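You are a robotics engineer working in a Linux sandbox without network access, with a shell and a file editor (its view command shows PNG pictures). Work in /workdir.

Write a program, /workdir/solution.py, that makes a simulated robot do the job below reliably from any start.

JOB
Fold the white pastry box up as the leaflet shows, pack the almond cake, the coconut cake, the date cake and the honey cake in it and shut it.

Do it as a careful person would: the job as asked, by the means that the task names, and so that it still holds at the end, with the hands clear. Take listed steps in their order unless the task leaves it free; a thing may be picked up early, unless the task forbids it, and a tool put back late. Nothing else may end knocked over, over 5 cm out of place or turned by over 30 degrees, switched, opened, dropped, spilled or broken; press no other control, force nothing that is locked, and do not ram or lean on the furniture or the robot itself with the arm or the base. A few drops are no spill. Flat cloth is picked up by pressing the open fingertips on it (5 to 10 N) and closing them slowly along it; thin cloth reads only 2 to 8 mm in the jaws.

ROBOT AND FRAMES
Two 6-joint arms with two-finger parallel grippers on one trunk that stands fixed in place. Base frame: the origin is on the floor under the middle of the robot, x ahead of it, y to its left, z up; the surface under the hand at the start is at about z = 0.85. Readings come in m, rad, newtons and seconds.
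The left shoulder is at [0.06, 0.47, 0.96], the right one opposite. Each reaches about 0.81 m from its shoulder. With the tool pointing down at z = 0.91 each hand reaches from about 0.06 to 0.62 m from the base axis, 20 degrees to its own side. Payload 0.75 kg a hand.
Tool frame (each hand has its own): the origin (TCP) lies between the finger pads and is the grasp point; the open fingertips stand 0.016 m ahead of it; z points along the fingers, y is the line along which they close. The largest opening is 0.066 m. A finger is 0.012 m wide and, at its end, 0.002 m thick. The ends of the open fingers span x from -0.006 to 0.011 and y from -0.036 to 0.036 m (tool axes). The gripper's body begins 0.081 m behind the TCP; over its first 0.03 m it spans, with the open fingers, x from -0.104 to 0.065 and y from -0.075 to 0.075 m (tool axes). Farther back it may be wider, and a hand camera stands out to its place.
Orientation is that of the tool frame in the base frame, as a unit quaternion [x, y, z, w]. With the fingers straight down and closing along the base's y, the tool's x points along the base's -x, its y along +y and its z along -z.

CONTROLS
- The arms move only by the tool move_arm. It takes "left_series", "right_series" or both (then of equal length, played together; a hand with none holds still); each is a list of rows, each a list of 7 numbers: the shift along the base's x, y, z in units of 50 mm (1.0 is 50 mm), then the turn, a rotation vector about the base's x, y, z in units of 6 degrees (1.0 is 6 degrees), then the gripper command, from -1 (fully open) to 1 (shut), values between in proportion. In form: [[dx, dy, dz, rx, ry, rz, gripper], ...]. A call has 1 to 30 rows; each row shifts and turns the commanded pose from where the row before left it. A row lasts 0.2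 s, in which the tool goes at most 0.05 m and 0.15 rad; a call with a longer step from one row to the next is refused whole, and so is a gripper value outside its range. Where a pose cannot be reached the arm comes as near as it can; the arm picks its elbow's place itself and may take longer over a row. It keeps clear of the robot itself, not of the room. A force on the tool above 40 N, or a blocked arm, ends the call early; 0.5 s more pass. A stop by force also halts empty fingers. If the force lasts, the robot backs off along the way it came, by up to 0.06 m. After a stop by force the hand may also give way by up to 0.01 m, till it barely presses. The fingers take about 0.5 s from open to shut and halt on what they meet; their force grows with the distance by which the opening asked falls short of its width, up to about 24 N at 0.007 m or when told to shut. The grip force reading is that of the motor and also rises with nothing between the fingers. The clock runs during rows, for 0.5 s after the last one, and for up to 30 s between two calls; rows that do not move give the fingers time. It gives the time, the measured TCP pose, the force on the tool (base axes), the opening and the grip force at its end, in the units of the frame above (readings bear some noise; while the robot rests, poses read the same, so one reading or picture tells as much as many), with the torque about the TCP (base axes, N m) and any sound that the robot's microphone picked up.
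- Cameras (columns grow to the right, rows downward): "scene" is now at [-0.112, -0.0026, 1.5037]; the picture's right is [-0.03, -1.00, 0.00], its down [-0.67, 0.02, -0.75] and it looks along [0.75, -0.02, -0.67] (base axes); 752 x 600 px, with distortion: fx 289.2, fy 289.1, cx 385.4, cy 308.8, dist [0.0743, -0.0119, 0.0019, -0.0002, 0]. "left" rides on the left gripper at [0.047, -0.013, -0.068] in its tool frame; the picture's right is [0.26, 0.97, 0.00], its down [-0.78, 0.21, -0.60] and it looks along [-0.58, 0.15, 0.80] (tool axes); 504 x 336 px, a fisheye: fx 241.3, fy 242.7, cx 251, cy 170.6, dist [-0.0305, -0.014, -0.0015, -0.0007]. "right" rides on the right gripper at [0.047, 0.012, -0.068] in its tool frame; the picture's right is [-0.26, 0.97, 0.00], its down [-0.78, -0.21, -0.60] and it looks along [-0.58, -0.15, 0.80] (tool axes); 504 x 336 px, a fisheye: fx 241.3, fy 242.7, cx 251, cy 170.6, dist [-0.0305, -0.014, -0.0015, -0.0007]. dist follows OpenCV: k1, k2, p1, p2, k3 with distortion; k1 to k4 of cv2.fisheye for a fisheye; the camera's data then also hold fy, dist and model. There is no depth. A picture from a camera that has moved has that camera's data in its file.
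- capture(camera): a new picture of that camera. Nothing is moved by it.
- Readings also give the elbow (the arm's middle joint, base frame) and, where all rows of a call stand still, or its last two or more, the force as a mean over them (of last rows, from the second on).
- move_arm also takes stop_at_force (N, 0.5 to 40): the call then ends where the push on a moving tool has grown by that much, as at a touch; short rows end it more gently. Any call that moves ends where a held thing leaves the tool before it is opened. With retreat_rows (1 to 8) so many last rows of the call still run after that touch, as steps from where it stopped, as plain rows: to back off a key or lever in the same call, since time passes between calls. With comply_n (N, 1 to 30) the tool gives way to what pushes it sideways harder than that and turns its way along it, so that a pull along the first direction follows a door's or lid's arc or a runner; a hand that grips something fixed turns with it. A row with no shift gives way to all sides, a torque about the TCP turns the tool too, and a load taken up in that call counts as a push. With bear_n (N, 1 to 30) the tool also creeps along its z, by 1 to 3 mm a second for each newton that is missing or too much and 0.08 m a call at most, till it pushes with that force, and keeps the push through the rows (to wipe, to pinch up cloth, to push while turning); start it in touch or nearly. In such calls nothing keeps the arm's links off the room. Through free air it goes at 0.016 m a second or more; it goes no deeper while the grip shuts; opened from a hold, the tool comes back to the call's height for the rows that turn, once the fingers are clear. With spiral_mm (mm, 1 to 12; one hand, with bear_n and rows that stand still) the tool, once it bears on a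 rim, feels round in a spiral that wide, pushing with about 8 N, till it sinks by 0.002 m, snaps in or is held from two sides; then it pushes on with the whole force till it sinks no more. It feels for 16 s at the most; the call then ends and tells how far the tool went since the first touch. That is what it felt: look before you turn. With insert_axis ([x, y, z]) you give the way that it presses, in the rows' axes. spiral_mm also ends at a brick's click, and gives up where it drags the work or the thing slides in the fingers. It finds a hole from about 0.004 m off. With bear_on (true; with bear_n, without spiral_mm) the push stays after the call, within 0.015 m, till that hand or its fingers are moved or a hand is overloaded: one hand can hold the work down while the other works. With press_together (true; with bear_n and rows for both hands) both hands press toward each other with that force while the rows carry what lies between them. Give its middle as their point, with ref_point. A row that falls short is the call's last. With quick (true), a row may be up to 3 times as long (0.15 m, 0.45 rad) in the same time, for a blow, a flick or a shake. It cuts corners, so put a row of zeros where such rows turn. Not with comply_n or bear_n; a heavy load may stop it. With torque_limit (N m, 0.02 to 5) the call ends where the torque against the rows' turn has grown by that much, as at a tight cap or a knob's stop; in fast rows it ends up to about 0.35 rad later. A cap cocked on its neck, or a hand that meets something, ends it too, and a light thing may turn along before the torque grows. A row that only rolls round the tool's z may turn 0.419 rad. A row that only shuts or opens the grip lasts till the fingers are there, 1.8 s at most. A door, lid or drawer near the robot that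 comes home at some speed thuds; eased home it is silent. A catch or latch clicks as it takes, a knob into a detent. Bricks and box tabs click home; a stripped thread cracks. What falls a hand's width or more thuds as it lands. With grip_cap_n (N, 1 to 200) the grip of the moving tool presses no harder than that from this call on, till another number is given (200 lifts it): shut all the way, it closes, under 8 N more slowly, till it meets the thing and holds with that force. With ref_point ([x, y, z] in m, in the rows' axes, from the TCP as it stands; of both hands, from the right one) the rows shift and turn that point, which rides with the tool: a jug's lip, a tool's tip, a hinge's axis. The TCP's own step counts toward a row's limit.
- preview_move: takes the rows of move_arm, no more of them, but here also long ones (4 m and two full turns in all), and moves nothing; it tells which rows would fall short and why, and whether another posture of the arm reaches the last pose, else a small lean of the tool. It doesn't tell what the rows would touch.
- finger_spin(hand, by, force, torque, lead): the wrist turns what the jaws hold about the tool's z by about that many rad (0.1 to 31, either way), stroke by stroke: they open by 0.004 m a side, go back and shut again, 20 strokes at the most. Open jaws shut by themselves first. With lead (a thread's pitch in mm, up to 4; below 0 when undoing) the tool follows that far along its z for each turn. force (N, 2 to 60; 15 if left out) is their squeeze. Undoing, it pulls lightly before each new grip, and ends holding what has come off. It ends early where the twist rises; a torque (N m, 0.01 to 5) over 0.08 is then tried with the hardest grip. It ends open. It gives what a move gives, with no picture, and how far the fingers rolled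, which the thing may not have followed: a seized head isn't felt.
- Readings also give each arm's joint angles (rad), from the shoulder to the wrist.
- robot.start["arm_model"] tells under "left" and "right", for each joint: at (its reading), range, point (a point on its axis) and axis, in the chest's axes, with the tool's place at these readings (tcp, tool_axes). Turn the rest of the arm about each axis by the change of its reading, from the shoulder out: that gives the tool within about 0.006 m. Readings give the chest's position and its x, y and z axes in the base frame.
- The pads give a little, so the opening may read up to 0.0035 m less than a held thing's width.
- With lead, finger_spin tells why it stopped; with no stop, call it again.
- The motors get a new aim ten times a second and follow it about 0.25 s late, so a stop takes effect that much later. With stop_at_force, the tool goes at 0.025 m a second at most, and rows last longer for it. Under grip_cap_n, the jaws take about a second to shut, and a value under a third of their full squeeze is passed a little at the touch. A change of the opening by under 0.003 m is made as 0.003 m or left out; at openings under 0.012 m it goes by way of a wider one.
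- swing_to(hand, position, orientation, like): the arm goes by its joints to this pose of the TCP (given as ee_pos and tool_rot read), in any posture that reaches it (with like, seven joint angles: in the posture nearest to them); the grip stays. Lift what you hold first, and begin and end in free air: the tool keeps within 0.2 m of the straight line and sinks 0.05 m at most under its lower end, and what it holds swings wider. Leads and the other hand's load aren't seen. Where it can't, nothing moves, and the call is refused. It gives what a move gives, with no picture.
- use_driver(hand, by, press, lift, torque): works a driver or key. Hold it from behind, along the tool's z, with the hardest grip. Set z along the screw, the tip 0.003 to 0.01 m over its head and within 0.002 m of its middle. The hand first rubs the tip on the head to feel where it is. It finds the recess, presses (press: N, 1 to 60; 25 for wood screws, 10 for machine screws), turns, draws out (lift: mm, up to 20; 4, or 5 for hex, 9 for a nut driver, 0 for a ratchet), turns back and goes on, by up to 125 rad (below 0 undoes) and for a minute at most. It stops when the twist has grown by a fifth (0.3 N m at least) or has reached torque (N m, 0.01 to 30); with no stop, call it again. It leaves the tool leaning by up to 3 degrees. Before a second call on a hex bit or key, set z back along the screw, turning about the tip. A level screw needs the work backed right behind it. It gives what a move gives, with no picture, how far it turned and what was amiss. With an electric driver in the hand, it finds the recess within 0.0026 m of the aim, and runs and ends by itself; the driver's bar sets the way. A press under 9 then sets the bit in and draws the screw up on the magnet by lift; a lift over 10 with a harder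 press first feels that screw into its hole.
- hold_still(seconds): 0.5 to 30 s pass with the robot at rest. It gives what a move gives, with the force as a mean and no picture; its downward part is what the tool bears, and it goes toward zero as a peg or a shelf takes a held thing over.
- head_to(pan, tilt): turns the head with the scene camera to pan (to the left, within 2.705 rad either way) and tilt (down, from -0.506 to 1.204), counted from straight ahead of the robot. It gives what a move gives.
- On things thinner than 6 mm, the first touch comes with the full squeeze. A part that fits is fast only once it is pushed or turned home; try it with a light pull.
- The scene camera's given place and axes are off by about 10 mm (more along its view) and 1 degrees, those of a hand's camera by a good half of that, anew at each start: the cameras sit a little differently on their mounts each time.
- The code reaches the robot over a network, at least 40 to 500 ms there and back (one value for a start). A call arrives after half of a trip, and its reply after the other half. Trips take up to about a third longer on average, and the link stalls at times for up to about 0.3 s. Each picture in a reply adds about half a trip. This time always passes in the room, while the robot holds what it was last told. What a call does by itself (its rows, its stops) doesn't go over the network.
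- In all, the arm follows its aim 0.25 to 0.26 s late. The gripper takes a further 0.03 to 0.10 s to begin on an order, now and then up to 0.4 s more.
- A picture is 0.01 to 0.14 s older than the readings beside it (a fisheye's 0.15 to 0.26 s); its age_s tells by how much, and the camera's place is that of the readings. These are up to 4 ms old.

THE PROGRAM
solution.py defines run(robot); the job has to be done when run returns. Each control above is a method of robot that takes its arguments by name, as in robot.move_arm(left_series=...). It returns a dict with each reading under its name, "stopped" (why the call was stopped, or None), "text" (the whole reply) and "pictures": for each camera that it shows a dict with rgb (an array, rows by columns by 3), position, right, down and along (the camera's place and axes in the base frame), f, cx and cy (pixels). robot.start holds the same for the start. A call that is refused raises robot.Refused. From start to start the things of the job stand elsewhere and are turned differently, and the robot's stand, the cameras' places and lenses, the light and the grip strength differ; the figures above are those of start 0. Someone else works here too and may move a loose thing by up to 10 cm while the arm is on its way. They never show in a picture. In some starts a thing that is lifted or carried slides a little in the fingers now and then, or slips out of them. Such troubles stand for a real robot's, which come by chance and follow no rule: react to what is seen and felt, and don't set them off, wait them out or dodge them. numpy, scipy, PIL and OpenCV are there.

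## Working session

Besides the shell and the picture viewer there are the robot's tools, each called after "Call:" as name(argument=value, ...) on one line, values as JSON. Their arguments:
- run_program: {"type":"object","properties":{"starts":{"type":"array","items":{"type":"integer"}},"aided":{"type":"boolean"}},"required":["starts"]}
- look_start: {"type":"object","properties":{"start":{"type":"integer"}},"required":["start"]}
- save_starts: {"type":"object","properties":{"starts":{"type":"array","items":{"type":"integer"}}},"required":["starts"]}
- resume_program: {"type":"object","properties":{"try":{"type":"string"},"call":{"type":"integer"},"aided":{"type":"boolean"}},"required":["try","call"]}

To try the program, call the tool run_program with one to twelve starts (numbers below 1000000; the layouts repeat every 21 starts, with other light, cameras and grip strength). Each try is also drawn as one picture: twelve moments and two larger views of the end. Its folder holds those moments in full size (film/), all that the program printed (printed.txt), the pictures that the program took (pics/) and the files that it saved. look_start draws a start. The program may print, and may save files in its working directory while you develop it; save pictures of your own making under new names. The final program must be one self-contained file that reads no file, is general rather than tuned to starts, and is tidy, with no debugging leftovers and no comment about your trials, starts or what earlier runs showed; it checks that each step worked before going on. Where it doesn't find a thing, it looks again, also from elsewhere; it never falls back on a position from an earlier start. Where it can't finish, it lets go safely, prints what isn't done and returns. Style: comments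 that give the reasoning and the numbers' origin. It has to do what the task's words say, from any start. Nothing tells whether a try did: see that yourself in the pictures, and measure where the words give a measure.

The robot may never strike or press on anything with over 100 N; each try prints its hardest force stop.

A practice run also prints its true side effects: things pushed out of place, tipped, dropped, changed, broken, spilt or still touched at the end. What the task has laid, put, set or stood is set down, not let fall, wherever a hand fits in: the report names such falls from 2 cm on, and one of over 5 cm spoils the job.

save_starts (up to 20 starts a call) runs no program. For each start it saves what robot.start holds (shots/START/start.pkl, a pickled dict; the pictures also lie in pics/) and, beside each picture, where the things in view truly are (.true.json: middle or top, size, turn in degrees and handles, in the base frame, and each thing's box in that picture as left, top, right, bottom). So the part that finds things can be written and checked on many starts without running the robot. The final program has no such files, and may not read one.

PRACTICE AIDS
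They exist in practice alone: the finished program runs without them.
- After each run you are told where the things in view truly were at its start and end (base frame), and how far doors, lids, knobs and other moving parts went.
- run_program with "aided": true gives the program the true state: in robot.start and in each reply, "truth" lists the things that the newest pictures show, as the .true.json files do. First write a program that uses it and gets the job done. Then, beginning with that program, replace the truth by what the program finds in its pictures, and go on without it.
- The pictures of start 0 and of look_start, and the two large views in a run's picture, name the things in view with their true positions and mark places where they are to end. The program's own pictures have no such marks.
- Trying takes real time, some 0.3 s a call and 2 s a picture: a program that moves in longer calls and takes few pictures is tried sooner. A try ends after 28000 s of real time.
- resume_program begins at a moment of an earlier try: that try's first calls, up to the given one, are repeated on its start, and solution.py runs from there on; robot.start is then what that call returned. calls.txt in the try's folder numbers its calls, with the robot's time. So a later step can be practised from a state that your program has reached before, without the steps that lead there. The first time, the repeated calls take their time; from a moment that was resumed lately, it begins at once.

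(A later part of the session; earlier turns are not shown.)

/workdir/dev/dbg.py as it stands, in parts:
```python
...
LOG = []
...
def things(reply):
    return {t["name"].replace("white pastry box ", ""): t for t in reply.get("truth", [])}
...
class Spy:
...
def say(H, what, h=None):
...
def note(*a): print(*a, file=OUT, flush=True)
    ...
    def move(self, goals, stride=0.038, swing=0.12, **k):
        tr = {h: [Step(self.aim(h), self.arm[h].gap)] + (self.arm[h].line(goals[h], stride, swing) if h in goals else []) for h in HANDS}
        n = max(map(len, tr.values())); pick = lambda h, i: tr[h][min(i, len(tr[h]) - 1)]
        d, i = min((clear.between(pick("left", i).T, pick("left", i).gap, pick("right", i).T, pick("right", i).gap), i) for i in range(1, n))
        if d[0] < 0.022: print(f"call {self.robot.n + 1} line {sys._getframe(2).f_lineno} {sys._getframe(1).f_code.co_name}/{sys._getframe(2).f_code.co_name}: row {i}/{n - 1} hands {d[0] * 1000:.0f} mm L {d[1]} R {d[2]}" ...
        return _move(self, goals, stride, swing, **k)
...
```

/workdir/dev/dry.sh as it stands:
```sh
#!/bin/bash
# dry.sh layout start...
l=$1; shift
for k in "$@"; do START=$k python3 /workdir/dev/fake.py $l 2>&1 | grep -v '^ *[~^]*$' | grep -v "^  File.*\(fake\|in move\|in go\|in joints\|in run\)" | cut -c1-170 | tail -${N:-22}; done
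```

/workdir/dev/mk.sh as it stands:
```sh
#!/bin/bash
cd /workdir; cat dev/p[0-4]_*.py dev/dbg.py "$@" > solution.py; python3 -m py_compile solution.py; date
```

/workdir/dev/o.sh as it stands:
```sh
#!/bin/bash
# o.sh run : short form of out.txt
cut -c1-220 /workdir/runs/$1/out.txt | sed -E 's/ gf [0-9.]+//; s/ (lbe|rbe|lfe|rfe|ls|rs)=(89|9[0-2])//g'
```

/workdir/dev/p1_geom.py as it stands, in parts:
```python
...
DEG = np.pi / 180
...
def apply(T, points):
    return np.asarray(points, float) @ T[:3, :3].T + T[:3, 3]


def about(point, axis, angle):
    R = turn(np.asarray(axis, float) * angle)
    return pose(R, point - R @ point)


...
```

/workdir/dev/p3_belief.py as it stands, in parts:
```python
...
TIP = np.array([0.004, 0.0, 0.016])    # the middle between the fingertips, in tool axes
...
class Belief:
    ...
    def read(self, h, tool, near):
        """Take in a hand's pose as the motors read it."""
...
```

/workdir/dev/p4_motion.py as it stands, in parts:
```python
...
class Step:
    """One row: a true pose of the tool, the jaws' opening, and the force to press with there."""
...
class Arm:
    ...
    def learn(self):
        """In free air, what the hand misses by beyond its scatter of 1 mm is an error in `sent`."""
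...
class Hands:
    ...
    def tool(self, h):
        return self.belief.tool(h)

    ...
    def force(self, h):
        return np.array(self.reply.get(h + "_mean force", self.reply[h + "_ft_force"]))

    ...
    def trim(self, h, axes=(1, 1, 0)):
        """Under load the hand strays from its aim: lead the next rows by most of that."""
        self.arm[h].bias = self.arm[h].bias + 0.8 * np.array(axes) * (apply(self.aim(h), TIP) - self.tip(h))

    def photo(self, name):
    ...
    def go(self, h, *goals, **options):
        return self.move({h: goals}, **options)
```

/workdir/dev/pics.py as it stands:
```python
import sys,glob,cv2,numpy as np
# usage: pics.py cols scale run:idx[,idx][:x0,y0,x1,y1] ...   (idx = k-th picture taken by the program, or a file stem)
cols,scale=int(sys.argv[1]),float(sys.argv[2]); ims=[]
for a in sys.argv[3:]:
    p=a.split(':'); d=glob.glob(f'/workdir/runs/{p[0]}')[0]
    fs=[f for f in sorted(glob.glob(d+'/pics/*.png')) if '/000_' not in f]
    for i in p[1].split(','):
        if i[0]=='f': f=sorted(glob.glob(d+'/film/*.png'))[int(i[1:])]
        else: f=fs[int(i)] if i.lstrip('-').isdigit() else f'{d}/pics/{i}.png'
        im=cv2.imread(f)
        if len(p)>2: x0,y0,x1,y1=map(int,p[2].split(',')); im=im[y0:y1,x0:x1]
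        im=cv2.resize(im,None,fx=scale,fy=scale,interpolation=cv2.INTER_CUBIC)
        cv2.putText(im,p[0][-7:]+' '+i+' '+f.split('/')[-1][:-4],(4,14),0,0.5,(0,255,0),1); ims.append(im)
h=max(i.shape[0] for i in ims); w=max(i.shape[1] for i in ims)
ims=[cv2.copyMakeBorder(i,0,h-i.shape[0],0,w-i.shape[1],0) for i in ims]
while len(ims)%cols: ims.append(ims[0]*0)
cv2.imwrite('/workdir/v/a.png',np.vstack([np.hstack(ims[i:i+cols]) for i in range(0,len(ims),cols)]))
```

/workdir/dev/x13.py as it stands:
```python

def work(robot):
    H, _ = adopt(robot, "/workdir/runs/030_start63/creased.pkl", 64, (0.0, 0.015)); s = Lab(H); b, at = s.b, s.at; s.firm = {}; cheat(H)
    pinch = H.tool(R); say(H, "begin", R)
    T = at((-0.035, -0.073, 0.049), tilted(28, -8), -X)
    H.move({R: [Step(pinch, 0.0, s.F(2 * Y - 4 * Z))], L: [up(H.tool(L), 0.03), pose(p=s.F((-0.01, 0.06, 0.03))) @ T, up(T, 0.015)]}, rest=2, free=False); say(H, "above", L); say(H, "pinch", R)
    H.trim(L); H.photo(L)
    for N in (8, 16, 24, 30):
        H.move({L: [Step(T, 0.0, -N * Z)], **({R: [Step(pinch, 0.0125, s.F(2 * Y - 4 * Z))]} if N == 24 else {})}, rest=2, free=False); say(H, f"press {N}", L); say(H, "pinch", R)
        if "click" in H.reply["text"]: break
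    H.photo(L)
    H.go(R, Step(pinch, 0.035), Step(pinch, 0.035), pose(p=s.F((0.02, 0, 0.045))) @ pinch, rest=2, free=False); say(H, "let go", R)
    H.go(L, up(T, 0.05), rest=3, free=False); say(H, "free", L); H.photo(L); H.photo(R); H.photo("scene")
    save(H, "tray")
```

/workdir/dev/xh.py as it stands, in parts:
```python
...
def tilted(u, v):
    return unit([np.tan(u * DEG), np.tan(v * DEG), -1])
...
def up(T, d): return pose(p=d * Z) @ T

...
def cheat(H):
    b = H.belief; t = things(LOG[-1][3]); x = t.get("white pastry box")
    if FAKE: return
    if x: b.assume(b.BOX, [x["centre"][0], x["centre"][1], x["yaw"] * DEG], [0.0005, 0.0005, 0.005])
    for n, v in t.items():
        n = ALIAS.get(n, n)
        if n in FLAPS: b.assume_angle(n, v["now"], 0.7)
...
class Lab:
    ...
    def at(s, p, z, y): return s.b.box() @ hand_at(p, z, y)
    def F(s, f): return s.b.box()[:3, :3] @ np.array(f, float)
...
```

```bash
cd /workdir; sed -i 's/T = at((-0.035, -0.073, 0.049), tilted(28, -8), -X)/T = at((-0.06, -0.0735, 0.049), tilted(35, 0), -X)/; s/s.F((-0.01, 0.06, 0.03))/s.F((-0.015, 0.06, 0.03))/' dev/x13.py; dev/mk.sh dev/xh.py dev/x13.py; FROM=runs/030_start63:64 dev/dry.sh 0 63
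```

```text
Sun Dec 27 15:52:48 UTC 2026
checkpoint tray call 76
end: call 76 time 174
```

Call:
resume_program(try="030_start63", call=64, aided=true)

```text
start 63: the program ran to its end; ended at 180 s after 12 calls; force stops 1, the hardest at 40 N; side effects: none; picture: runs/031_start63/film.png
truly, at the start (base frame, m): white pastry box middle [0.41, 0.189, 0.851], turned -94.0 degrees; almond cake middle [0.371, -0.217, 0.864], turned -14.0 degrees; white pastry box inside top [0.412, 0.189, 0.853], turned -94.0 degrees; coconut cake middle [0.443, -0.173, 0.864], turned -104.0 degrees; date cake middle [0.327, -0.145, 0.863], turned -104.0 degrees; honey cake middle [0.399, -0.101, 0.863], turned -14.0 degrees; white pastry box right front ear middle [0.301, 0.088, 0.851], turned to -0.0 degrees (shut 90.0, open 0.0); white pastry box front wall middle [0.311, 0.196, 0.851], turned to -0.0 degrees (shut 90.0, open 0.0); white pastry box wall top middle [0.285, 0.198, 0.851], turned to -0.0 degrees (shut 90.0, open 0.0); white pastry box inner wall middle [0.26, 0.2, 0.851], turned to -0.0 degrees (shut 90.0, open 0.0); white pastry box right side middle [0.402, 0.08, 0.851], turned to 0.0 degrees (shut 90.0, open 0.0); white pastry box left front ear middle [0.316, 0.305, 0.851], turned to -0.0 degrees (shut 90.0, open 0.0); white pastry box left side middle [0.418, 0.298, 0.851], turned to 0.0 degrees (shut 90.0, open 0.0); white pastry box right back ear middle [0.5, 0.073, 0.851], turned to 0.0 degrees (shut 90.0, open 0.0); white pastry box back wall middle [0.509, 0.182, 0.851], turned to -0.0 degrees (shut 90.0, open 0.0); cake salver middle [0.385, -0.159, 0.853], turned -59.0 degrees
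truly, at the end (base frame, m): white pastry box middle [0.45, 0.088, 0.851], turned -99.0 degrees; almond cake middle [0.371, -0.217, 0.864], turned -14.0 degrees; white pastry box inside top [0.452, 0.087, 0.853], turned -99.0 degrees; coconut cake middle [0.443, -0.173, 0.864], turned -104.0 degrees; date cake middle [0.327, -0.145, 0.863], turned -104.0 degrees; honey cake middle [0.399, -0.101, 0.863], turned -14.0 degrees; white pastry box inner wall middle [0.366, 0.101, 0.904], turned to 70.1 degrees (shut 90.0, open 0.0); white pastry box right front ear middle [0.369, 0.043, 0.873], turned to 89.4 degrees (shut 90.0, open 0.0); white pastry box wall top middle [0.347, 0.104, 0.891], turned to 31.4 degrees (shut 90.0, open 0.0); white pastry box front wall middle [0.361, 0.102, 0.869], turned to 52.2 degrees (shut 90.0, open 0.0); white pastry box left front ear middle [0.387, 0.156, 0.873], turned to 89.2 degrees (shut 90.0, open 0.0); white pastry box right side middle [0.437, 0.003, 0.874], turned to 91.9 degrees (shut 90.0, open 0.0); white pastry box left side middle [0.464, 0.173, 0.874], turned to 91.4 degrees (shut 90.0, open 0.0); white pastry box right back ear middle [0.513, 0.017, 0.873], turned to 91.7 degrees (shut 90.0, open 0.0); white pastry box left back ear middle [0.531, 0.136, 0.873], turned to 91.8 degrees (shut 90.0, open 0.0); white pastry box back wall middle [0.548, 0.072, 0.851], turned to 0.0 degrees (shut 90.0, open 0.0)
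truly, parts that move: white pastry box right front ear turns from 90 (shut) to 0 (open) degrees: -0 at the start, -0 to 91.2 on the way, 89.4 at the end; white pastry box front wall turns from 90 (shut) to 0 (open) degrees: -0 at the start, -0 to 90.7 on the way, 52.2 at the end; white pastry box wall top turns from 90 (shut) to 0 (open) degrees: -0 at the start, -0 to 58.2 on the way, 31.4 at the end; white pastry box inner wall turns from 90 (shut) to 0 (open) degrees: -0 at the start, -0 to 125.4 on the way, 70.1 at the end; white pastry box right side turns from 90 (shut) to 0 (open) degrees: 0 at the start, 0 to 92 on the way, 91.9 at the end; white pastry box left front ear turns from 90 (shut) to 0 (open) degrees: -0 at the start, -0 to 97.2 on the way, 89.2 at the end; white pastry box left side turns from 90 (shut) to 0 (open) degrees: 0 at the start, 0 to 91.5 on the way, 91.4 at the end; white pastry box right back ear turns from 90 (shut) to 0 (open) degrees: 0 at the start, 0 to 92.1 on the way, 91.7 at the end
checkpoint tray call 76
```

```bash
cd /workdir; dev/o.sh $(ls runs | tail -1)
```

```text
[64 t=162] begin tip 36.4,-69.8,15.3 off 0.0,0.0,-0.0 F -8,5,3 op 15.4 box 432,104,-91 fw=90 iw=125 wt=43 ['stopped in row 8 (right hand): the held thing left the tool; the 
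[65 t=165] above tip -55.4,-69.5,75.5 off 4.6,4.0,11.5 F 2,5,-1 op 0.0 box 443,100,-92 fw=91 iw=123 wt=56 
[65 t=165] pinch tip 40.2,-61.6,15.3 off 3.7,8.1,0.1 F -7,4,-0 op 8.7 box 443,100,-92 fw=91 iw=123 wt=56 
[67 t=167] press 8 tip -60.2,-76.1,54.8 off -0.2,-2.6,5.8 F 1,1,2 op 0.0 box 443,100,-92 fw=91 iw=121 wt=58 
[67 t=167] pinch tip 40.5,-61.4,15.6 off 4.0,8.3,0.4 F -8,4,-1 op 8.7 box 443,100,-92 fw=91 iw=121 wt=58 
[68 t=169] press 16 tip -63.6,-79.2,48.8 off -3.6,-5.7,-0.2 F 1,1,2 op 0.0 box 443,99,-92 fw=91 iw=121 wt=58 
[68 t=169] pinch tip 40.6,-61.3,15.7 off 4.1,8.4,0.5 F -8,4,-0 op 8.7 box 443,99,-92 fw=91 iw=121 wt=58 
[69 t=171] press 24 tip -66.3,-81.9,42.0 off -6.3,-8.4,-7.0 F 1,1,2 op 0.0 box 442,98,-92 fw=90 iw=122 wt=54 
[69 t=171] pinch tip 42.3,-60.9,16.1 off 5.9,8.9,0.8 F 0,-0,-1 op 11.6 box 442,98,-92 fw=90 iw=122 wt=54 
[70 t=172] press 30 tip -68.6,-84.6,37.1 off -8.6,-11.1,-11.9 F 1,1,2 op 0.0 box 442,98,-92 fw=90 iw=122 wt=54 
[70 t=172] pinch tip 42.2,-60.7,16.4 off 5.8,9.1,1.1 F -1,0,-1 op 11.6 box 442,98,-92 fw=90 iw=122 wt=54 
[72 t=175] let go tip 53.5,-66.1,73.9 off -2.9,3.7,13.6 F -10,6,1 op 34.7 box 450,88,-99 fw=56 iw=70 wt=32 
[73 t=177] free tip -60.1,-76.2,109.3 off -0.1,-2.7,10.3 F -0,-1,-3 op 0.0 box 450,88,-99 fw=52 iw=70 wt=31 
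```

```bash
cd /workdir; python3 - <<'E'
s=open('dev/x13.py').read()
s=s.replace('''    H.trim(L); H.photo(L)
''','''    cheat(H); T = at((-0.06, -0.0735, 0.05), tilted(35, 0), -X)
    H.go(L, up(T, 0.008), rest=2); say(H, "above", L); H.photo(L)
''').replace("rest=2, free=False); say(H, \"above\", L); say(H, \"pinch\", R)","rest=2, free=False); H.arm[L].learn(); say(H, \"pinch\", R)")
open('dev/x13.py','w').write(s)
E
dev/mk.sh dev/xh.py dev/x13.py; FROM=runs/030_start63:64 dev/dry.sh 0 63
```

```text
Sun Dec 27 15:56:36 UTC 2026
checkpoint tray call 77
end: call 77 time 176
```

Call:
resume_program(try="030_start63", call=64, aided=true)

```text
start 63: the program ran to its end; ended at 181 s after 13 calls; force stops 0; side effects: none; picture: runs/032_start63/film.png
truly, at the start (base frame, m): white pastry box middle [0.41, 0.189, 0.851], turned -94.0 degrees; almond cake middle [0.371, -0.217, 0.864], turned -14.0 degrees; white pastry box inside top [0.412, 0.189, 0.853], turned -94.0 degrees; coconut cake middle [0.443, -0.173, 0.864], turned -104.0 degrees; date cake middle [0.327, -0.145, 0.863], turned -104.0 degrees; honey cake middle [0.399, -0.101, 0.863], turned -14.0 degrees; white pastry box right front ear middle [0.301, 0.088, 0.851], turned to -0.0 degrees (shut 90.0, open 0.0); white pastry box front wall middle [0.311, 0.196, 0.851], turned to -0.0 degrees (shut 90.0, open 0.0); white pastry box wall top middle [0.285, 0.198, 0.851], turned to -0.0 degrees (shut 90.0, open 0.0); white pastry box inner wall middle [0.26, 0.2, 0.851], turned to -0.0 degrees (shut 90.0, open 0.0); white pastry box right side middle [0.402, 0.08, 0.851], turned to 0.0 degrees (shut 90.0, open 0.0); white pastry box left front ear middle [0.316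, 0.305, 0.851], turned to -0.0 degrees (shut 90.0, open 0.0); white pastry box left side middle [0.418, 0.298, 0.851], turned to 0.0 degrees (shut 90.0, open 0.0); white pastry box right back ear middle [0.5, 0.073, 0.851], turned to 0.0 degrees (shut 90.0, open 0.0); white pastry box back wall middle [0.509, 0.182, 0.851], turned to -0.0 degrees (shut 90.0, open 0.0); cake salver middle [0.385, -0.159, 0.853], turned -59.0 degrees
truly, at the end (base frame, m): white pastry box middle [0.442, 0.102, 0.852], turned -92.0 degrees; almond cake middle [0.371, -0.217, 0.864], turned -14.0 degrees; white pastry box inside top [0.444, 0.102, 0.853], turned -92.0 degrees; coconut cake middle [0.443, -0.173, 0.864], turned -104.0 degrees; date cake middle [0.327, -0.145, 0.863], turned -104.0 degrees; honey cake middle [0.399, -0.101, 0.863], turned -14.0 degrees; white pastry box inner wall middle [0.359, 0.106, 0.901], turned to 69.9 degrees (shut 90.0, open 0.0); white pastry box right front ear middle [0.366, 0.048, 0.873], turned to 89.6 degrees (shut 90.0, open 0.0); white pastry box wall top middle [0.338, 0.107, 0.891], turned to 39.0 degrees (shut 90.0, open 0.0); white pastry box front wall middle [0.351, 0.106, 0.869], turned to 52.2 degrees (shut 90.0, open 0.0); white pastry box left front ear middle [0.371, 0.163, 0.873], turned to 89.6 degrees (shut 90.0, open 0.0); white pastry box right side middle [0.438, 0.017, 0.874], turned to 91.9 degrees (shut 90.0, open 0.0); white pastry box left side middle [0.445, 0.188, 0.874], turned to 91.5 degrees (shut 90.0, open 0.0); white pastry box right back ear middle [0.512, 0.039, 0.873], turned to 91.9 degrees (shut 90.0, open 0.0); white pastry box left back ear middle [0.517, 0.16, 0.873], turned to 92.0 degrees (shut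 90.0, open 0.0); white pastry box back wall middle [0.541, 0.098, 0.852], turned to -0.0 degrees (shut 90.0, open 0.0)
truly, parts that move: white pastry box right front ear turns from 90 (shut) to 0 (open) degrees: -0 at the start, -0 to 89.6 on the way, 89.6 at the end; white pastry box front wall turns from 90 (shut) to 0 (open) degrees: -0 at the start, -0 to 90.7 on the way, 52.2 at the end; white pastry box wall top turns from 90 (shut) to 0 (open) degrees: -0 at the start, -0 to 69.8 on the way, 39 at the end; white pastry box inner wall turns from 90 (shut) to 0 (open) degrees: -0 at the start, -0 to 125.4 on the way, 69.9 at the end; white pastry box right side turns from 90 (shut) to 0 (open) degrees: 0 at the start, 0 to 92 on the way, 91.9 at the end; white pastry box left front ear turns from 90 (shut) to 0 (open) degrees: -0 at the start, -0 to 89.6 on the way, 89.6 at the end; white pastry box left side turns from 90 (shut) to 0 (open) degrees: 0 at the start, 0 to 91.6 on the way, 91.5 at the end; white pastry box right back ear turns from 90 (shut) to 0 (open) degrees: 0 at the start, 0 to 92 on the way, 91.9 at the end
checkpoint tray call 77
```

```bash
cd /workdir; dev/o.sh $(ls runs | tail -1)
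```

```text
[64 t=162] begin tip 36.4,-69.8,15.3 off 0.0,0.0,-0.0 F -8,5,3 op 15.4 box 432,104,-91 fw=90 iw=125 wt=43 ['stopped in row 8 (right hand): the held thing left the tool; the comma']
[65 t=165] pinch tip 40.2,-61.6,15.3 off 3.7,8.1,0.1 F -7,4,-0 op 8.7 box 443,100,-92 fw=91 iw=123 wt=56 
[66 t=166] above tip -61.1,-72.5,59.1 off -1.1,1.0,1.1 F -2,-5,0 op 0.0 box 443,100,-92 fw=91 iw=121 wt=58 
[68 t=169] press 8 tip -62.6,-73.0,50.3 off -2.6,0.5,0.3 F -0,1,8 op 0.0 box 443,99,-92 fw=91 iw=121 wt=58 
[68 t=169] pinch tip 38.0,-71.4,15.7 off 4.0,8.9,0.5 F -8,4,-2 op 8.7 box 443,99,-92 fw=91 iw=121 wt=58 
[69 t=170] press 16 tip -62.5,-72.7,50.0 off -2.5,0.8,0.0 F 0,0,14 op 0.0 box 443,99,-92 fw=91 iw=120 wt=59 
[69 t=170] pinch tip 38.1,-71.3,15.6 off 4.1,9.0,0.4 F -7,4,-2 op 8.7 box 443,99,-92 fw=91 iw=120 wt=59 
[70 t=172] press 24 tip -62.5,-72.7,49.1 off -2.5,0.8,-0.9 F 2,1,17 op 0.0 box 444,99,-92 fw=90 iw=109 wt=69 
[70 t=172] pinch tip 39.8,-70.8,15.5 off 5.7,9.5,0.2 F -1,-0,-2 op 10.9 box 444,99,-92 fw=90 iw=109 wt=69 
[71 t=174] press 30 tip -62.5,-72.6,49.0 off -2.5,0.9,-1.0 F 2,2,22 op 0.0 box 444,99,-92 fw=90 iw=109 wt=69 
[71 t=174] pinch tip 39.8,-70.8,15.5 off 5.7,9.5,0.2 F -3,1,-2 op 10.6 box 444,99,-92 fw=90 iw=109 wt=69 
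[73 t=177] let go tip 49.2,-77.5,73.7 off -4.8,2.8,13.4 F -10,6,0 op 34.4 box 443,99,-92 fw=90 iw=109 wt=70 
[74 t=179] free tip -61.2,-73.2,99.6 off -1.2,0.3,-0.4 F 0,-1,-3 op 0.0 box 442,102,-92 fw=52 iw=70 wt=39 
```

```bash
cd /workdir; python3 - <<'E'
s=open('dev/x13.py').read()
old=s[s.index("    for N in (8, 16"):s.index("    H.photo(L)\n    H.go(R")]
s=s.replace(old,'''    for N, gap in ((12, 0), (26, 0), (26, 0.0125), (26, 0), (30, 0.0125), (30, 0)):
        H.move({L: [Step(T, 0.0, -N * Z)], R: [Step(pinch, gap, s.F(2 * Y - 4 * Z))]}, rest=3, free=False); say(H, f"press {N}", L); say(H, "pinch", R)
        if "click" in H.reply["text"]: break
''')
open('dev/x13.py','w').write(s)
E
dev/mk.sh dev/xh.py dev/x13.py; FROM=runs/030_start63:64 dev/dry.sh 0 63
```

```text
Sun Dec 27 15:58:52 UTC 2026
checkpoint tray call 79
end: call 79 time 180
```

Call:
resume_program(try="030_start63", call=64, aided=true)

```text
start 63: the program ran to its end; ended at 186 s after 15 calls; force stops 0; side effects: none; picture: runs/033_start63/film.png
truly, at the start (base frame, m): white pastry box middle [0.41, 0.189, 0.851], turned -94.0 degrees; almond cake middle [0.371, -0.217, 0.864], turned -14.0 degrees; white pastry box inside top [0.412, 0.189, 0.853], turned -94.0 degrees; coconut cake middle [0.443, -0.173, 0.864], turned -104.0 degrees; date cake middle [0.327, -0.145, 0.863], turned -104.0 degrees; honey cake middle [0.399, -0.101, 0.863], turned -14.0 degrees; white pastry box right front ear middle [0.301, 0.088, 0.851], turned to -0.0 degrees (shut 90.0, open 0.0); white pastry box front wall middle [0.311, 0.196, 0.851], turned to -0.0 degrees (shut 90.0, open 0.0); white pastry box wall top middle [0.285, 0.198, 0.851], turned to -0.0 degrees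 (shut 90.0, open 0.0); white pastry box inner wall middle [0.26, 0.2, 0.851], turned to -0.0 degrees (shut 90.0, open 0.0); white pastry box right side middle [0.402, 0.08, 0.851], turned to 0.0 degrees (shut 90.0, open 0.0); white pastry box left front ear middle [0.316, 0.305, 0.851], turned to -0.0 degrees (shut 90.0, open 0.0); white pastry box left side middle [0.418, 0.298, 0.851], turned to 0.0 degrees (shut 90.0, open 0.0); white pastry box right back ear middle [0.5, 0.073, 0.851], turned to 0.0 degrees (shut 90.0, open 0.0); white pastry box back wall middle [0.509, 0.182, 0.851], turned to -0.0 degrees (shut 90.0, open 0.0); cake salver middle [0.385, -0.159, 0.853], turned -59.0 degrees
truly, at the end (base frame, m): white pastry box middle [0.448, 0.1, 0.852], turned -93.0 degrees; almond cake middle [0.371, -0.217, 0.864], turned -14.0 degrees; white pastry box inside top [0.449, 0.1, 0.853], turned -93.0 degrees; coconut cake middle [0.443, -0.173, 0.864], turned -104.0 degrees; date cake middle [0.327, -0.145, 0.863], turned -104.0 degrees; honey cake middle [0.399, -0.101, 0.863], turned -14.0 degrees; white pastry box inner wall middle [0.365, 0.105, 0.901], turned to 68.2 degrees (shut 90.0, open 0.0); white pastry box right front ear middle [0.371, 0.047, 0.873], turned to 89.5 degrees (shut 90.0, open 0.0); white pastry box wall top middle [0.344, 0.106, 0.891], turned to 41.4 degrees (shut 90.0, open 0.0); white pastry box front wall middle [0.357, 0.105, 0.869], turned to 52.3 degrees (shut 90.0, open 0.0); white pastry box left front ear middle [0.377, 0.161, 0.873], turned to 89.4 degrees (shut 90.0, open 0.0); white pastry box right side middle [0.443, 0.015, 0.874], turned to 91.8 degrees (shut 90.0, open 0.0); white pastry box left side middle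 [0.452, 0.186, 0.874], turned to 91.5 degrees (shut 90.0, open 0.0); white pastry box right back ear middle [0.517, 0.037, 0.873], turned to 91.8 degrees (shut 90.0, open 0.0); white pastry box left back ear middle [0.523, 0.157, 0.873], turned to 92.0 degrees (shut 90.0, open 0.0); white pastry box back wall middle [0.547, 0.096, 0.851], turned to -0.0 degrees (shut 90.0, open 0.0)
truly, parts that move: white pastry box right front ear turns from 90 (shut) to 0 (open) degrees: -0 at the start, -0 to 89.5 on the way, 89.5 at the end; white pastry box front wall turns from 90 (shut) to 0 (open) degrees: -0 at the start, -0 to 90.7 on the way, 52.3 at the end; white pastry box wall top turns from 90 (shut) to 0 (open) degrees: -0 at the start, -0 to 75 on the way, 41.4 at the end; white pastry box inner wall turns from 90 (shut) to 0 (open) degrees: -0 at the start, -0 to 125.4 on the way, 68.2 at the end; white pastry box right side turns from 90 (shut) to 0 (open) degrees: 0 at the start, 0 to 92 on the way, 91.8 at the end; white pastry box left front ear turns from 90 (shut) to 0 (open) degrees: -0 at the start, -0 to 89.4 on the way, 89.4 at the end; white pastry box left side turns from 90 (shut) to 0 (open) degrees: 0 at the start, 0 to 91.6 on the way, 91.5 at the end; white pastry box right back ear turns from 90 (shut) to 0 (open) degrees: 0 at the start, 0 to 92 on the way, 91.8 at the end
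checkpoint tray call 79
```

```bash
cd /workdir; dev/o.sh $(ls runs | tail -1) | tail -n +4
```

```text
[68 t=169] press 12 tip -62.9,-72.7,50.2 off -2.9,0.8,0.2 F -1,1,11 op 0.0 box 443,99,-92 fw=91 iw=120 wt=59 
[68 t=169] pinch tip 37.8,-71.2,15.9 off 4.8,8.1,0.6 F -0,-0,-3 op 8.7 box 443,99,-92 fw=91 iw=120 wt=59 
[69 t=171] press 26 tip -63.0,-72.6,50.0 off -3.0,0.9,-0.0 F 1,2,19 op 0.0 box 443,98,-92 fw=91 iw=120 wt=60 
[69 t=171] pinch tip 37.8,-71.1,15.8 off 4.8,8.2,0.6 F -1,-1,-4 op 8.7 box 443,98,-92 fw=91 iw=120 wt=60 
[70 t=173] press 26 tip -62.9,-72.7,49.2 off -2.9,0.8,-0.8 F 2,3,18 op 0.0 box 443,99,-91 fw=90 iw=110 wt=68 
[70 t=173] pinch tip 38.1,-70.0,16.1 off 5.1,9.3,0.9 F -3,1,-2 op 10.9 box 443,99,-91 fw=90 iw=110 wt=68 
[71 t=175] press 26 tip -63.0,-72.3,49.0 off -3.0,1.2,-1.0 F 3,3,18 op 0.0 box 443,99,-91 fw=90 iw=111 wt=69 
[71 t=175] pinch tip 38.0,-69.9,16.1 off 5.0,9.4,0.9 F -8,5,1 op 8.7 box 443,99,-91 fw=90 iw=111 wt=69 
[72 t=176] press 30 tip -63.1,-72.6,48.9 off -3.1,0.9,-1.1 F 2,3,21 op 0.0 box 443,99,-92 fw=90 iw=106 wt=70 
[72 t=176] pinch tip 38.1,-69.7,16.1 off 5.1,9.6,0.9 F -8,4,2 op 12.2 box 443,99,-92 fw=90 iw=106 wt=70 
[73 t=178] press 30 tip -63.2,-72.4,48.9 off -3.2,1.1,-1.1 F 2,3,22 op 0.0 box 443,99,-91 fw=90 iw=110 wt=70 
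[73 t=178] pinch tip 38.0,-70.1,16.1 off 5.0,9.2,0.9 F -9,5,1 op 9.0 box 443,99,-91 fw=90 iw=110 wt=70 
[75 t=181] let go tip 50.9,-76.6,72.5 off -2.1,2.7,12.2 F -10,6,0 op 34.7 box 443,99,-92 fw=89 iw=70 wt=75 
[76 t=183] free tip -62.8,-73.3,100.9 off -2.8,0.2,0.9 F -0,0,-3 op 0.0 box 448,100,-93 fw=52 iw=68 wt=41 
```

```bash
cd /workdir; python3 - <<'E'
s=open('dev/x13.py').read()
old=s[s.index("    for N, gap in"):s.index("    H.photo(L)\n    H.go(R")]
s=s.replace(old,'''    for N, cap, down in ((26, 8, 4), (34, 8, 4), (34, 8, 18), (42, 8, 18), (42, 200, 18)):
        H.move({L: [Step(T, 0.0, -N * Z)], R: [Step(pinch, 0, s.F(2 * Y - down * Z))]}, rest=4, free=False, grip_cap_n=cap); say(H, f"press {N}", L); say(H, "pinch", R); note(H.reply["right_finger_force"])
        if "click" in H.reply["text"]: break
''')
open('dev/x13.py','w').write(s)
E
dev/mk.sh dev/xh.py dev/x13.py; FROM=runs/030_start63:64 dev/dry.sh 0 63
```

```text
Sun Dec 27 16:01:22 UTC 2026
checkpoint tray call 78
end: call 78 time 179
```

Call:
resume_program(try="030_start63", call=64, aided=true)

```text
start 63: the program ran to its end; ended at 184 s after 14 calls; force stops 0; side effects: none; picture: runs/034_start63/film.png
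truly, at the start (base frame, m): white pastry box middle [0.41, 0.189, 0.851], turned -94.0 degrees; almond cake middle [0.371, -0.217, 0.864], turned -14.0 degrees; white pastry box inside top [0.412, 0.189, 0.853], turned -94.0 degrees; coconut cake middle [0.443, -0.173, 0.864], turned -104.0 degrees; date cake middle [0.327, -0.145, 0.863], turned -104.0 degrees; honey cake middle [0.399, -0.101, 0.863], turned -14.0 degrees; white pastry box right front ear middle [0.301, 0.088, 0.851], turned to -0.0 degrees (shut 90.0, open 0.0); white pastry box front wall middle [0.311, 0.196, 0.851], turned to -0.0 degrees (shut 90.0, open 0.0); white pastry box wall top middle [0.285, 0.198, 0.851], turned to -0.0 degrees (shut 90.0, open 0.0); white pastry box inner wall middle [0.26, 0.2, 0.851], turned to -0.0 degrees (shut 90.0, open 0.0); white pastry box right side middle [0.402, 0.08, 0.851], turned to 0.0 degrees (shut 90.0, open 0.0); white pastry box left front ear middle [0.316, 0.305, 0.851], turned to -0.0 degrees (shut 90.0, open 0.0); white pastry box left side middle [0.418, 0.298, 0.851], turned to 0.0 degrees (shut 90.0, open 0.0); white pastry box right back ear middle [0.5, 0.073, 0.851], turned to 0.0 degrees (shut 90.0, open 0.0); white pastry box back wall middle [0.509, 0.182, 0.851], turned to -0.0 degrees (shut 90.0, open 0.0); cake salver middle [0.385, -0.159, 0.853], turned -59.0 degrees
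truly, at the end (base frame, m): white pastry box middle [0.446, 0.1, 0.852], turned -93.0 degrees; almond cake middle [0.371, -0.217, 0.864], turned -14.0 degrees; white pastry box inside top [0.447, 0.1, 0.853], turned -93.0 degrees; coconut cake middle [0.443, -0.173, 0.864], turned -104.0 degrees; date cake middle [0.327, -0.145, 0.863], turned -104.0 degrees; honey cake middle [0.399, -0.101, 0.863], turned -14.0 degrees; white pastry box inner wall middle [0.363, 0.104, 0.902], turned to 68.8 degrees (shut 90.0, open 0.0); white pastry box right front ear middle [0.369, 0.047, 0.873], turned to 89.8 degrees (shut 90.0, open 0.0); white pastry box wall top middle [0.342, 0.105, 0.891], turned to 38.4 degrees (shut 90.0, open 0.0); white pastry box front wall middle [0.355, 0.105, 0.869], turned to 52.3 degrees (shut 90.0, open 0.0); white pastry box left front ear middle [0.375, 0.161, 0.873], turned to 89.8 degrees (shut 90.0, open 0.0); white pastry box right side middle [0.441, 0.014, 0.874], turned to 91.9 degrees (shut 90.0, open 0.0); white pastry box left side middle [0.45, 0.186, 0.874], turned to 91.6 degrees (shut 90.0, open 0.0); white pastry box right back ear middle [0.515, 0.036, 0.873], turned to 91.9 degrees (shut 90.0, open 0.0); white pastry box left back ear middle [0.521, 0.157, 0.873], turned to 92.0 degrees (shut 90.0, open 0.0); white pastry box back wall middle [0.545, 0.095, 0.852], turned to 0.0 degrees (shut 90.0, open 0.0)
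truly, parts that move: white pastry box right front ear turns from 90 (shut) to 0 (open) degrees: -0 at the start, -0 to 89.8 on the way, 89.8 at the end; white pastry box front wall turns from 90 (shut) to 0 (open) degrees: -0 at the start, -0 to 90.7 on the way, 52.3 at the end; white pastry box wall top turns from 90 (shut) to 0 (open) degrees: -0 at the start, -0 to 72.1 on the way, 38.4 at the end; white pastry box inner wall turns from 90 (shut) to 0 (open) degrees: -0 at the start, -0 to 125.4 on the way, 68.8 at the end; white pastry box right side turns from 90 (shut) to 0 (open) degrees: 0 at the start, 0 to 92 on the way, 91.9 at the end; white pastry box left front ear turns from 90 (shut) to 0 (open) degrees: -0 at the start, -0 to 89.8 on the way, 89.8 at the end; white pastry box left side turns from 90 (shut) to 0 (open) degrees: 0 at the start, 0 to 91.6 on the way, 91.6 at the end; white pastry box right back ear turns from 90 (shut) to 0 (open) degrees: 0 at the start, 0 to 92 on the way, 91.9 at the end
checkpoint tray call 78
```

```bash
cd /workdir; dev/o.sh $(ls runs | tail -1) | tail -n +4
```

```text
[68 t=169] press 26 tip -64.2,-73.0,49.9 off -4.2,0.5,-0.1 F 1,2,19 op 0.0 box 443,99,-92 fw=91 iw=120 wt=59 
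[68 t=169] pinch tip 37.4,-70.6,15.1 off 4.4,8.7,-0.1 F -9,5,0 op 8.7 box 443,99,-92 fw=91 iw=120 wt=59 
20.1
[69 t=171] press 34 tip -64.3,-73.0,49.8 off -4.3,0.5,-0.2 F 1,1,24 op 0.0 box 443,99,-92 fw=91 iw=120 wt=60 
[69 t=171] pinch tip 37.5,-70.6,15.1 off 4.5,8.7,-0.1 F -3,1,-2 op 8.7 box 443,99,-92 fw=91 iw=120 wt=60 
20.2
[70 t=173] press 34 tip -64.1,-73.1,49.8 off -4.1,0.4,-0.2 F 1,1,23 op 0.0 box 443,99,-92 fw=91 iw=119 wt=60 
[70 t=173] pinch tip 37.6,-70.7,15.0 off 4.6,8.5,-0.2 F -2,-0,2 op 8.7 box 443,99,-92 fw=91 iw=119 wt=60 
20.5
[71 t=175] press 42 tip -64.0,-73.0,49.7 off -4.0,0.5,-0.3 F 1,0,29 op 0.0 box 443,99,-92 fw=90 iw=119 wt=61 
[71 t=175] pinch tip 37.7,-70.7,14.9 off 4.7,8.5,-0.3 F -3,-0,3 op 8.7 box 443,99,-92 fw=90 iw=119 wt=61 
20.5
[72 t=177] press 42 tip -64.0,-73.0,49.6 off -4.0,0.5,-0.4 F 2,1,29 op 0.0 box 443,99,-92 fw=90 iw=118 wt=61 
[72 t=177] pinch tip 37.7,-70.8,14.9 off 4.7,8.5,-0.3 F -3,0,3 op 8.7 box 443,99,-92 fw=90 iw=118 wt=61 
20.8
[74 t=180] let go tip 51.2,-76.2,72.7 off -1.8,3.1,12.4 F -10,6,1 op 34.7 box 442,98,-92 fw=90 iw=70 wt=72 
[75 t=182] free tip -64.3,-75.3,101.2 off -4.3,-1.8,1.2 F -0,-1,-3 op 0.0 box 446,100,-93 fw=52 iw=69 wt=38 
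```

```bash
cd /workdir; ls runs/033_start63/pics | grep png | tail -8; python3 dev/pics.py 2 1.6 033_start63:-5,-4,-3,-2
```

```text
096_left.png
105_left.png
108_left.png
109_right.png
110_scene.png
```

View /workdir/v/a.png

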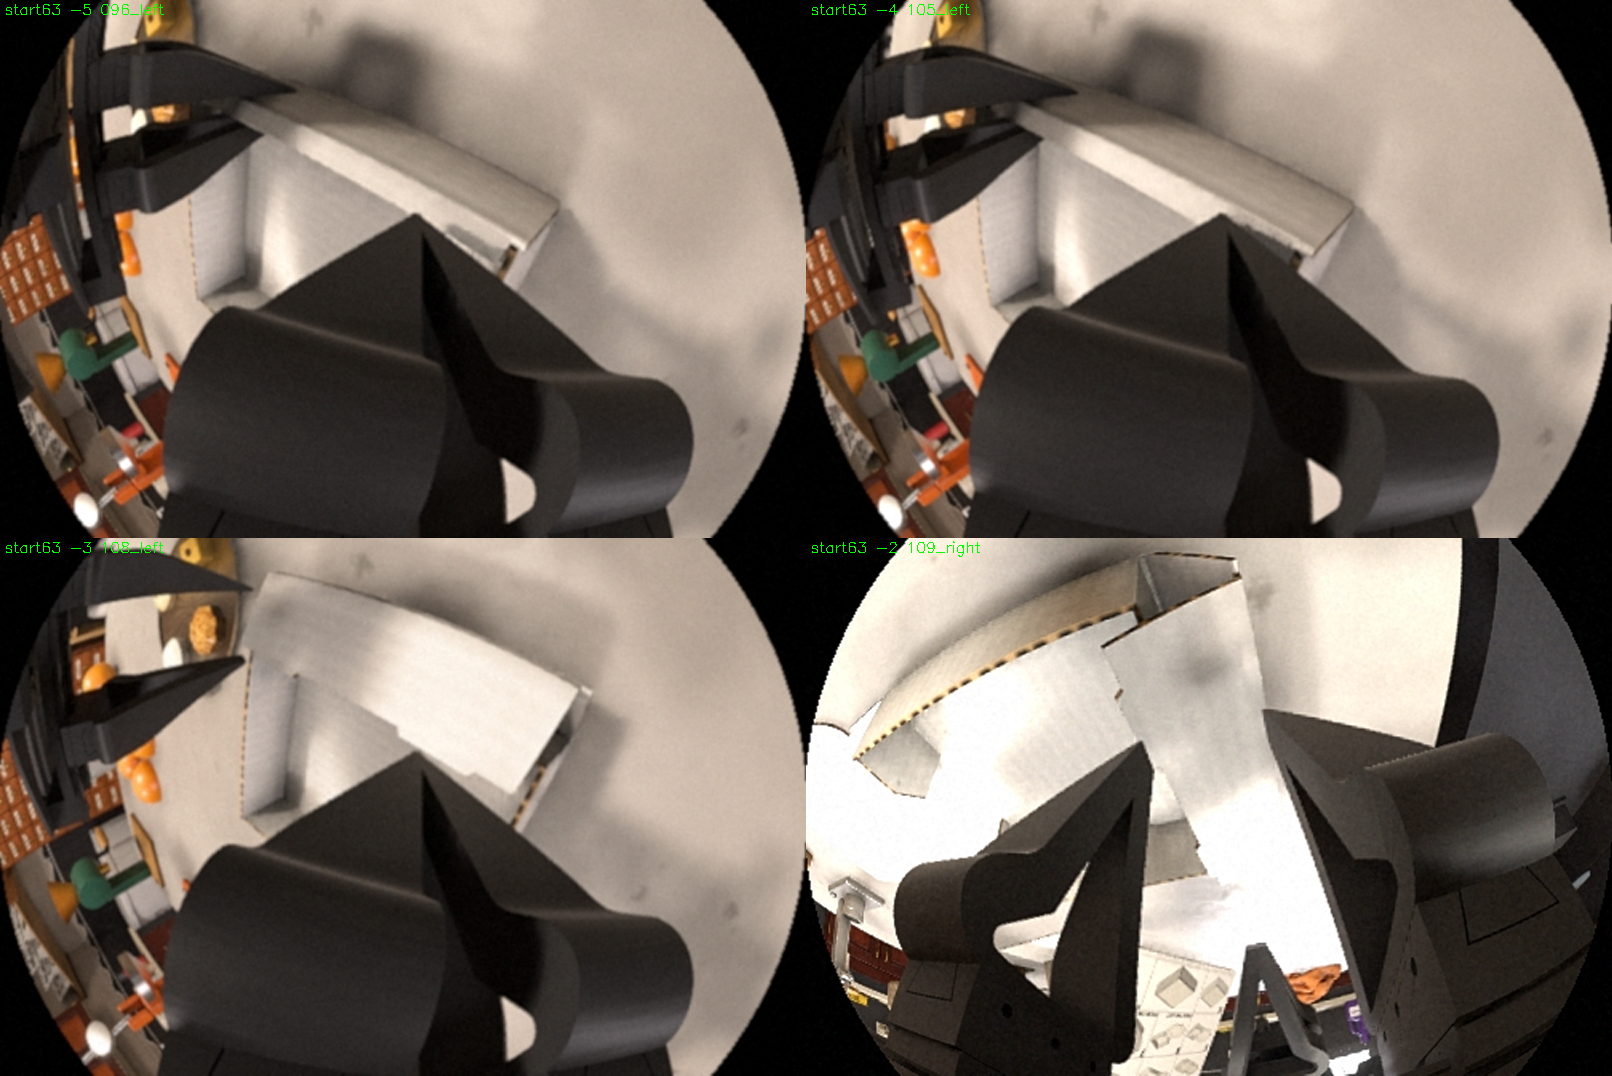

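```bash
cd /workdir; ls runs/020_start63/pics | grep png | tr '\n' ' '; ls runs/029_start63/pics | grep png| tr '\n' ' '; python3 dev/pics.py 2 1.5 029_start63:0 020_start63:0,2,-3
```

```text
000_left.png 000_right.png 000_scene.png 002_left.png 003_right.png 009_left.png 010_right.png 024_right.png 058_left.png 059_scene.png 072_right.png 075_left.png 076_scene.png 078_right.png 097_left.png 100_right.png 101_scene.png 
```

View /workdir/v/a.png

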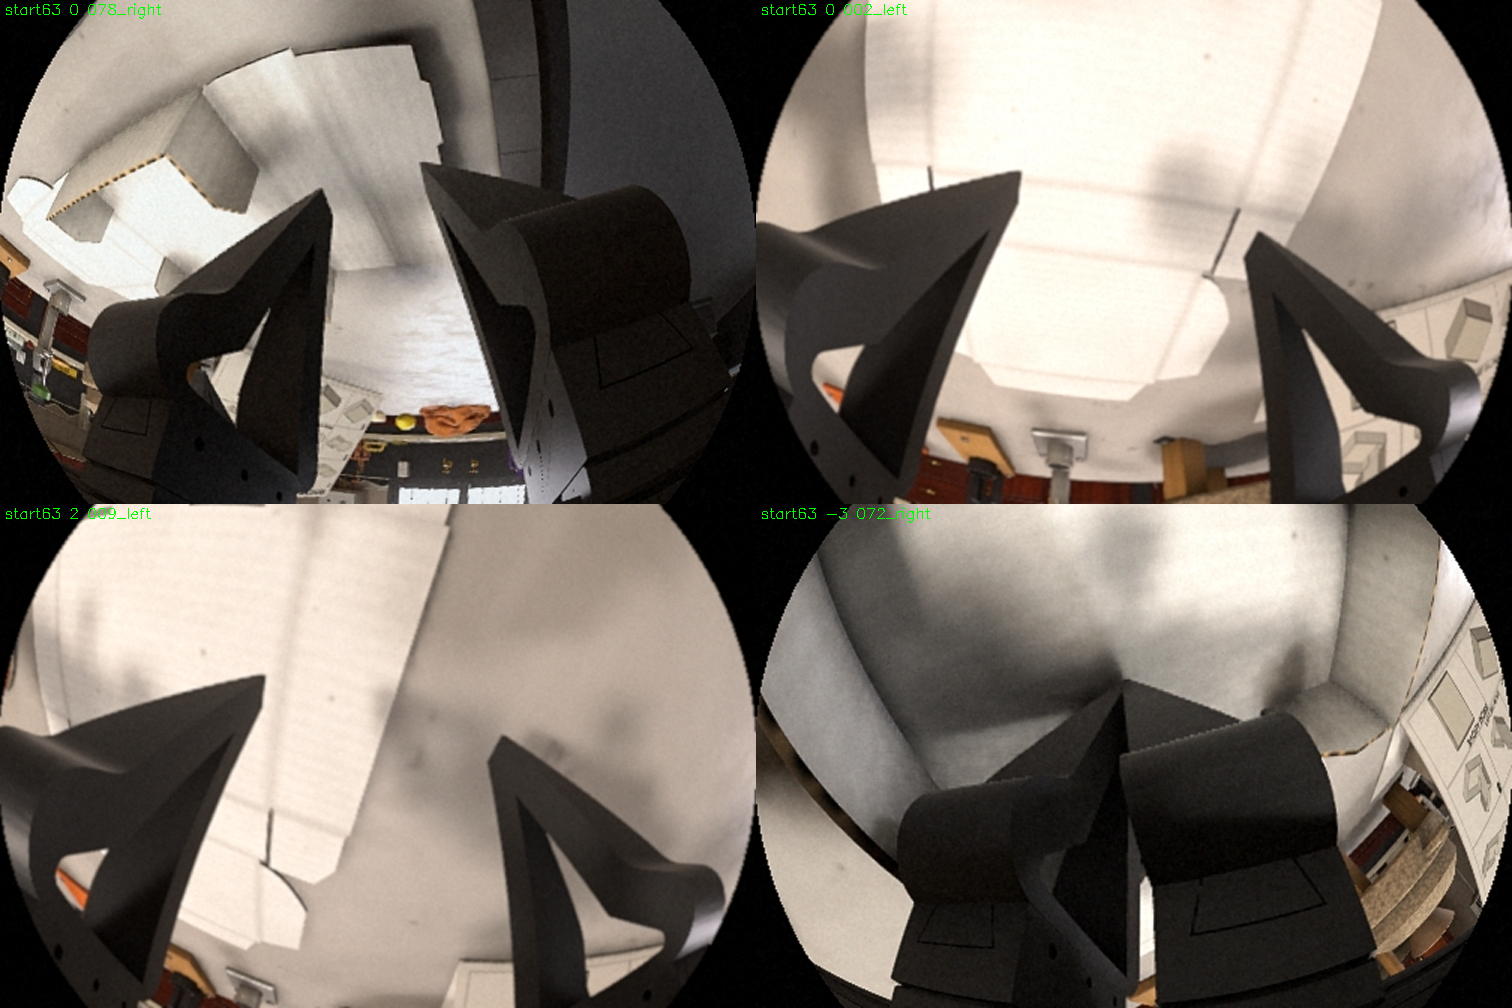

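```bash
cd /workdir; python3 - <<'E'
import cv2,numpy as np
fs=['runs/020_start63/pics/010_right.png','runs/020_start63/pics/024_right.png','runs/020_start63/pics/003_right.png','shots/1/pics/000_left.png']
ims=[cv2.resize(cv2.imread(f),None,fx=1.4,fy=1.4,interpolation=cv2.INTER_CUBIC) for f in fs]
cv2.imwrite('v/a.png',np.vstack([np.hstack(ims[:2]),np.hstack(ims[2:])]))
E
```

```text
(no output)
```

View /workdir/v/a.png

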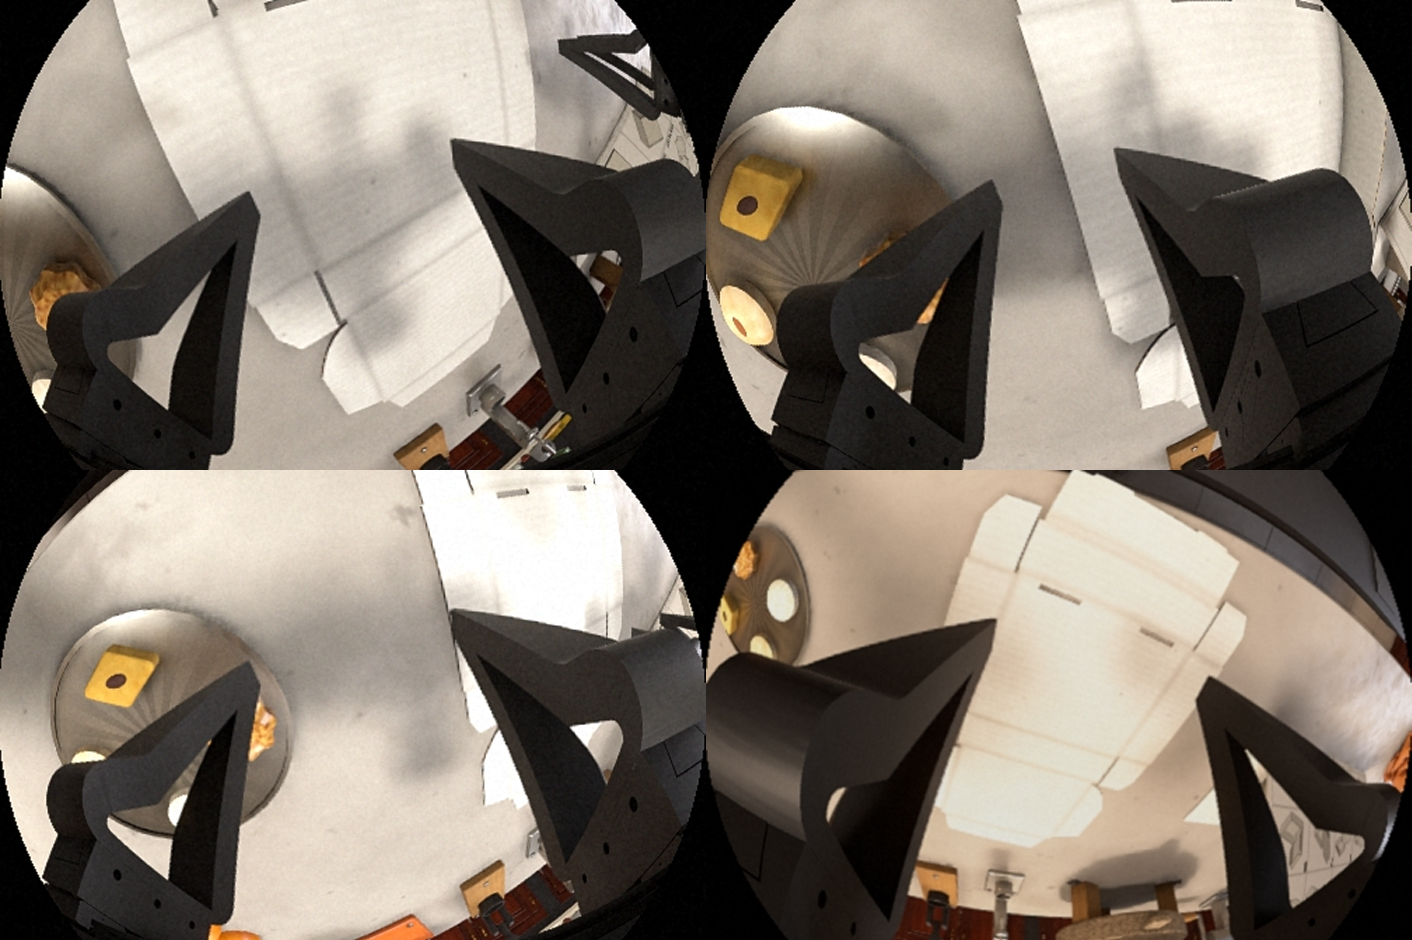

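```bash
cd /workdir; python3 - <<'E'
s=open('dev/x13.py').read()
old=s[s.index("    for N, cap, down in"):s.index("    H.photo(L)\n    H.go(R")]
s=s.replace(old,'''    pinch = H.tool(R)
    for N, gap, cap, tilt in ((40, 0, 200, 0), (40, 0.014, 200, 0), (40, 0, 8, 0), (40, 0.014, 200, 0), (40, 0, 13, 0), (40, 0, 13, -5), (40, 0, 13, 5), (40, 0.014, 200, 5), (40, 0, 200, 5), (40, 0, 200, -6)):
        P = about(apply(pinch, TIP), s.F(X), tilt * DEG) @ pinch
        H.move({L: [Step(T, 0.0, -N * Z)], R: [Step(P, gap, s.F(-3 * Z))]}, rest=5 if cap < 100 else 2, free=False, grip_cap_n=cap); say(H, f"{gap} {cap} {tilt} L {H.force(L)[2]:.0f} gf={H.reply['right_finger_force']}", R)
        if "click" in H.reply["text"] or things(LOG[-1][3]).get("wall top", {}).get("now", 0) > 80: break
''')
open('dev/x13.py','w').write(s)
E
dev/mk.sh dev/xh.py dev/x13.py; FROM=runs/030_start63:64 dev/dry.sh 0 63
```

```text
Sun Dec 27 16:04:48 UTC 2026
checkpoint tray call 83
end: call 83 time 187
```

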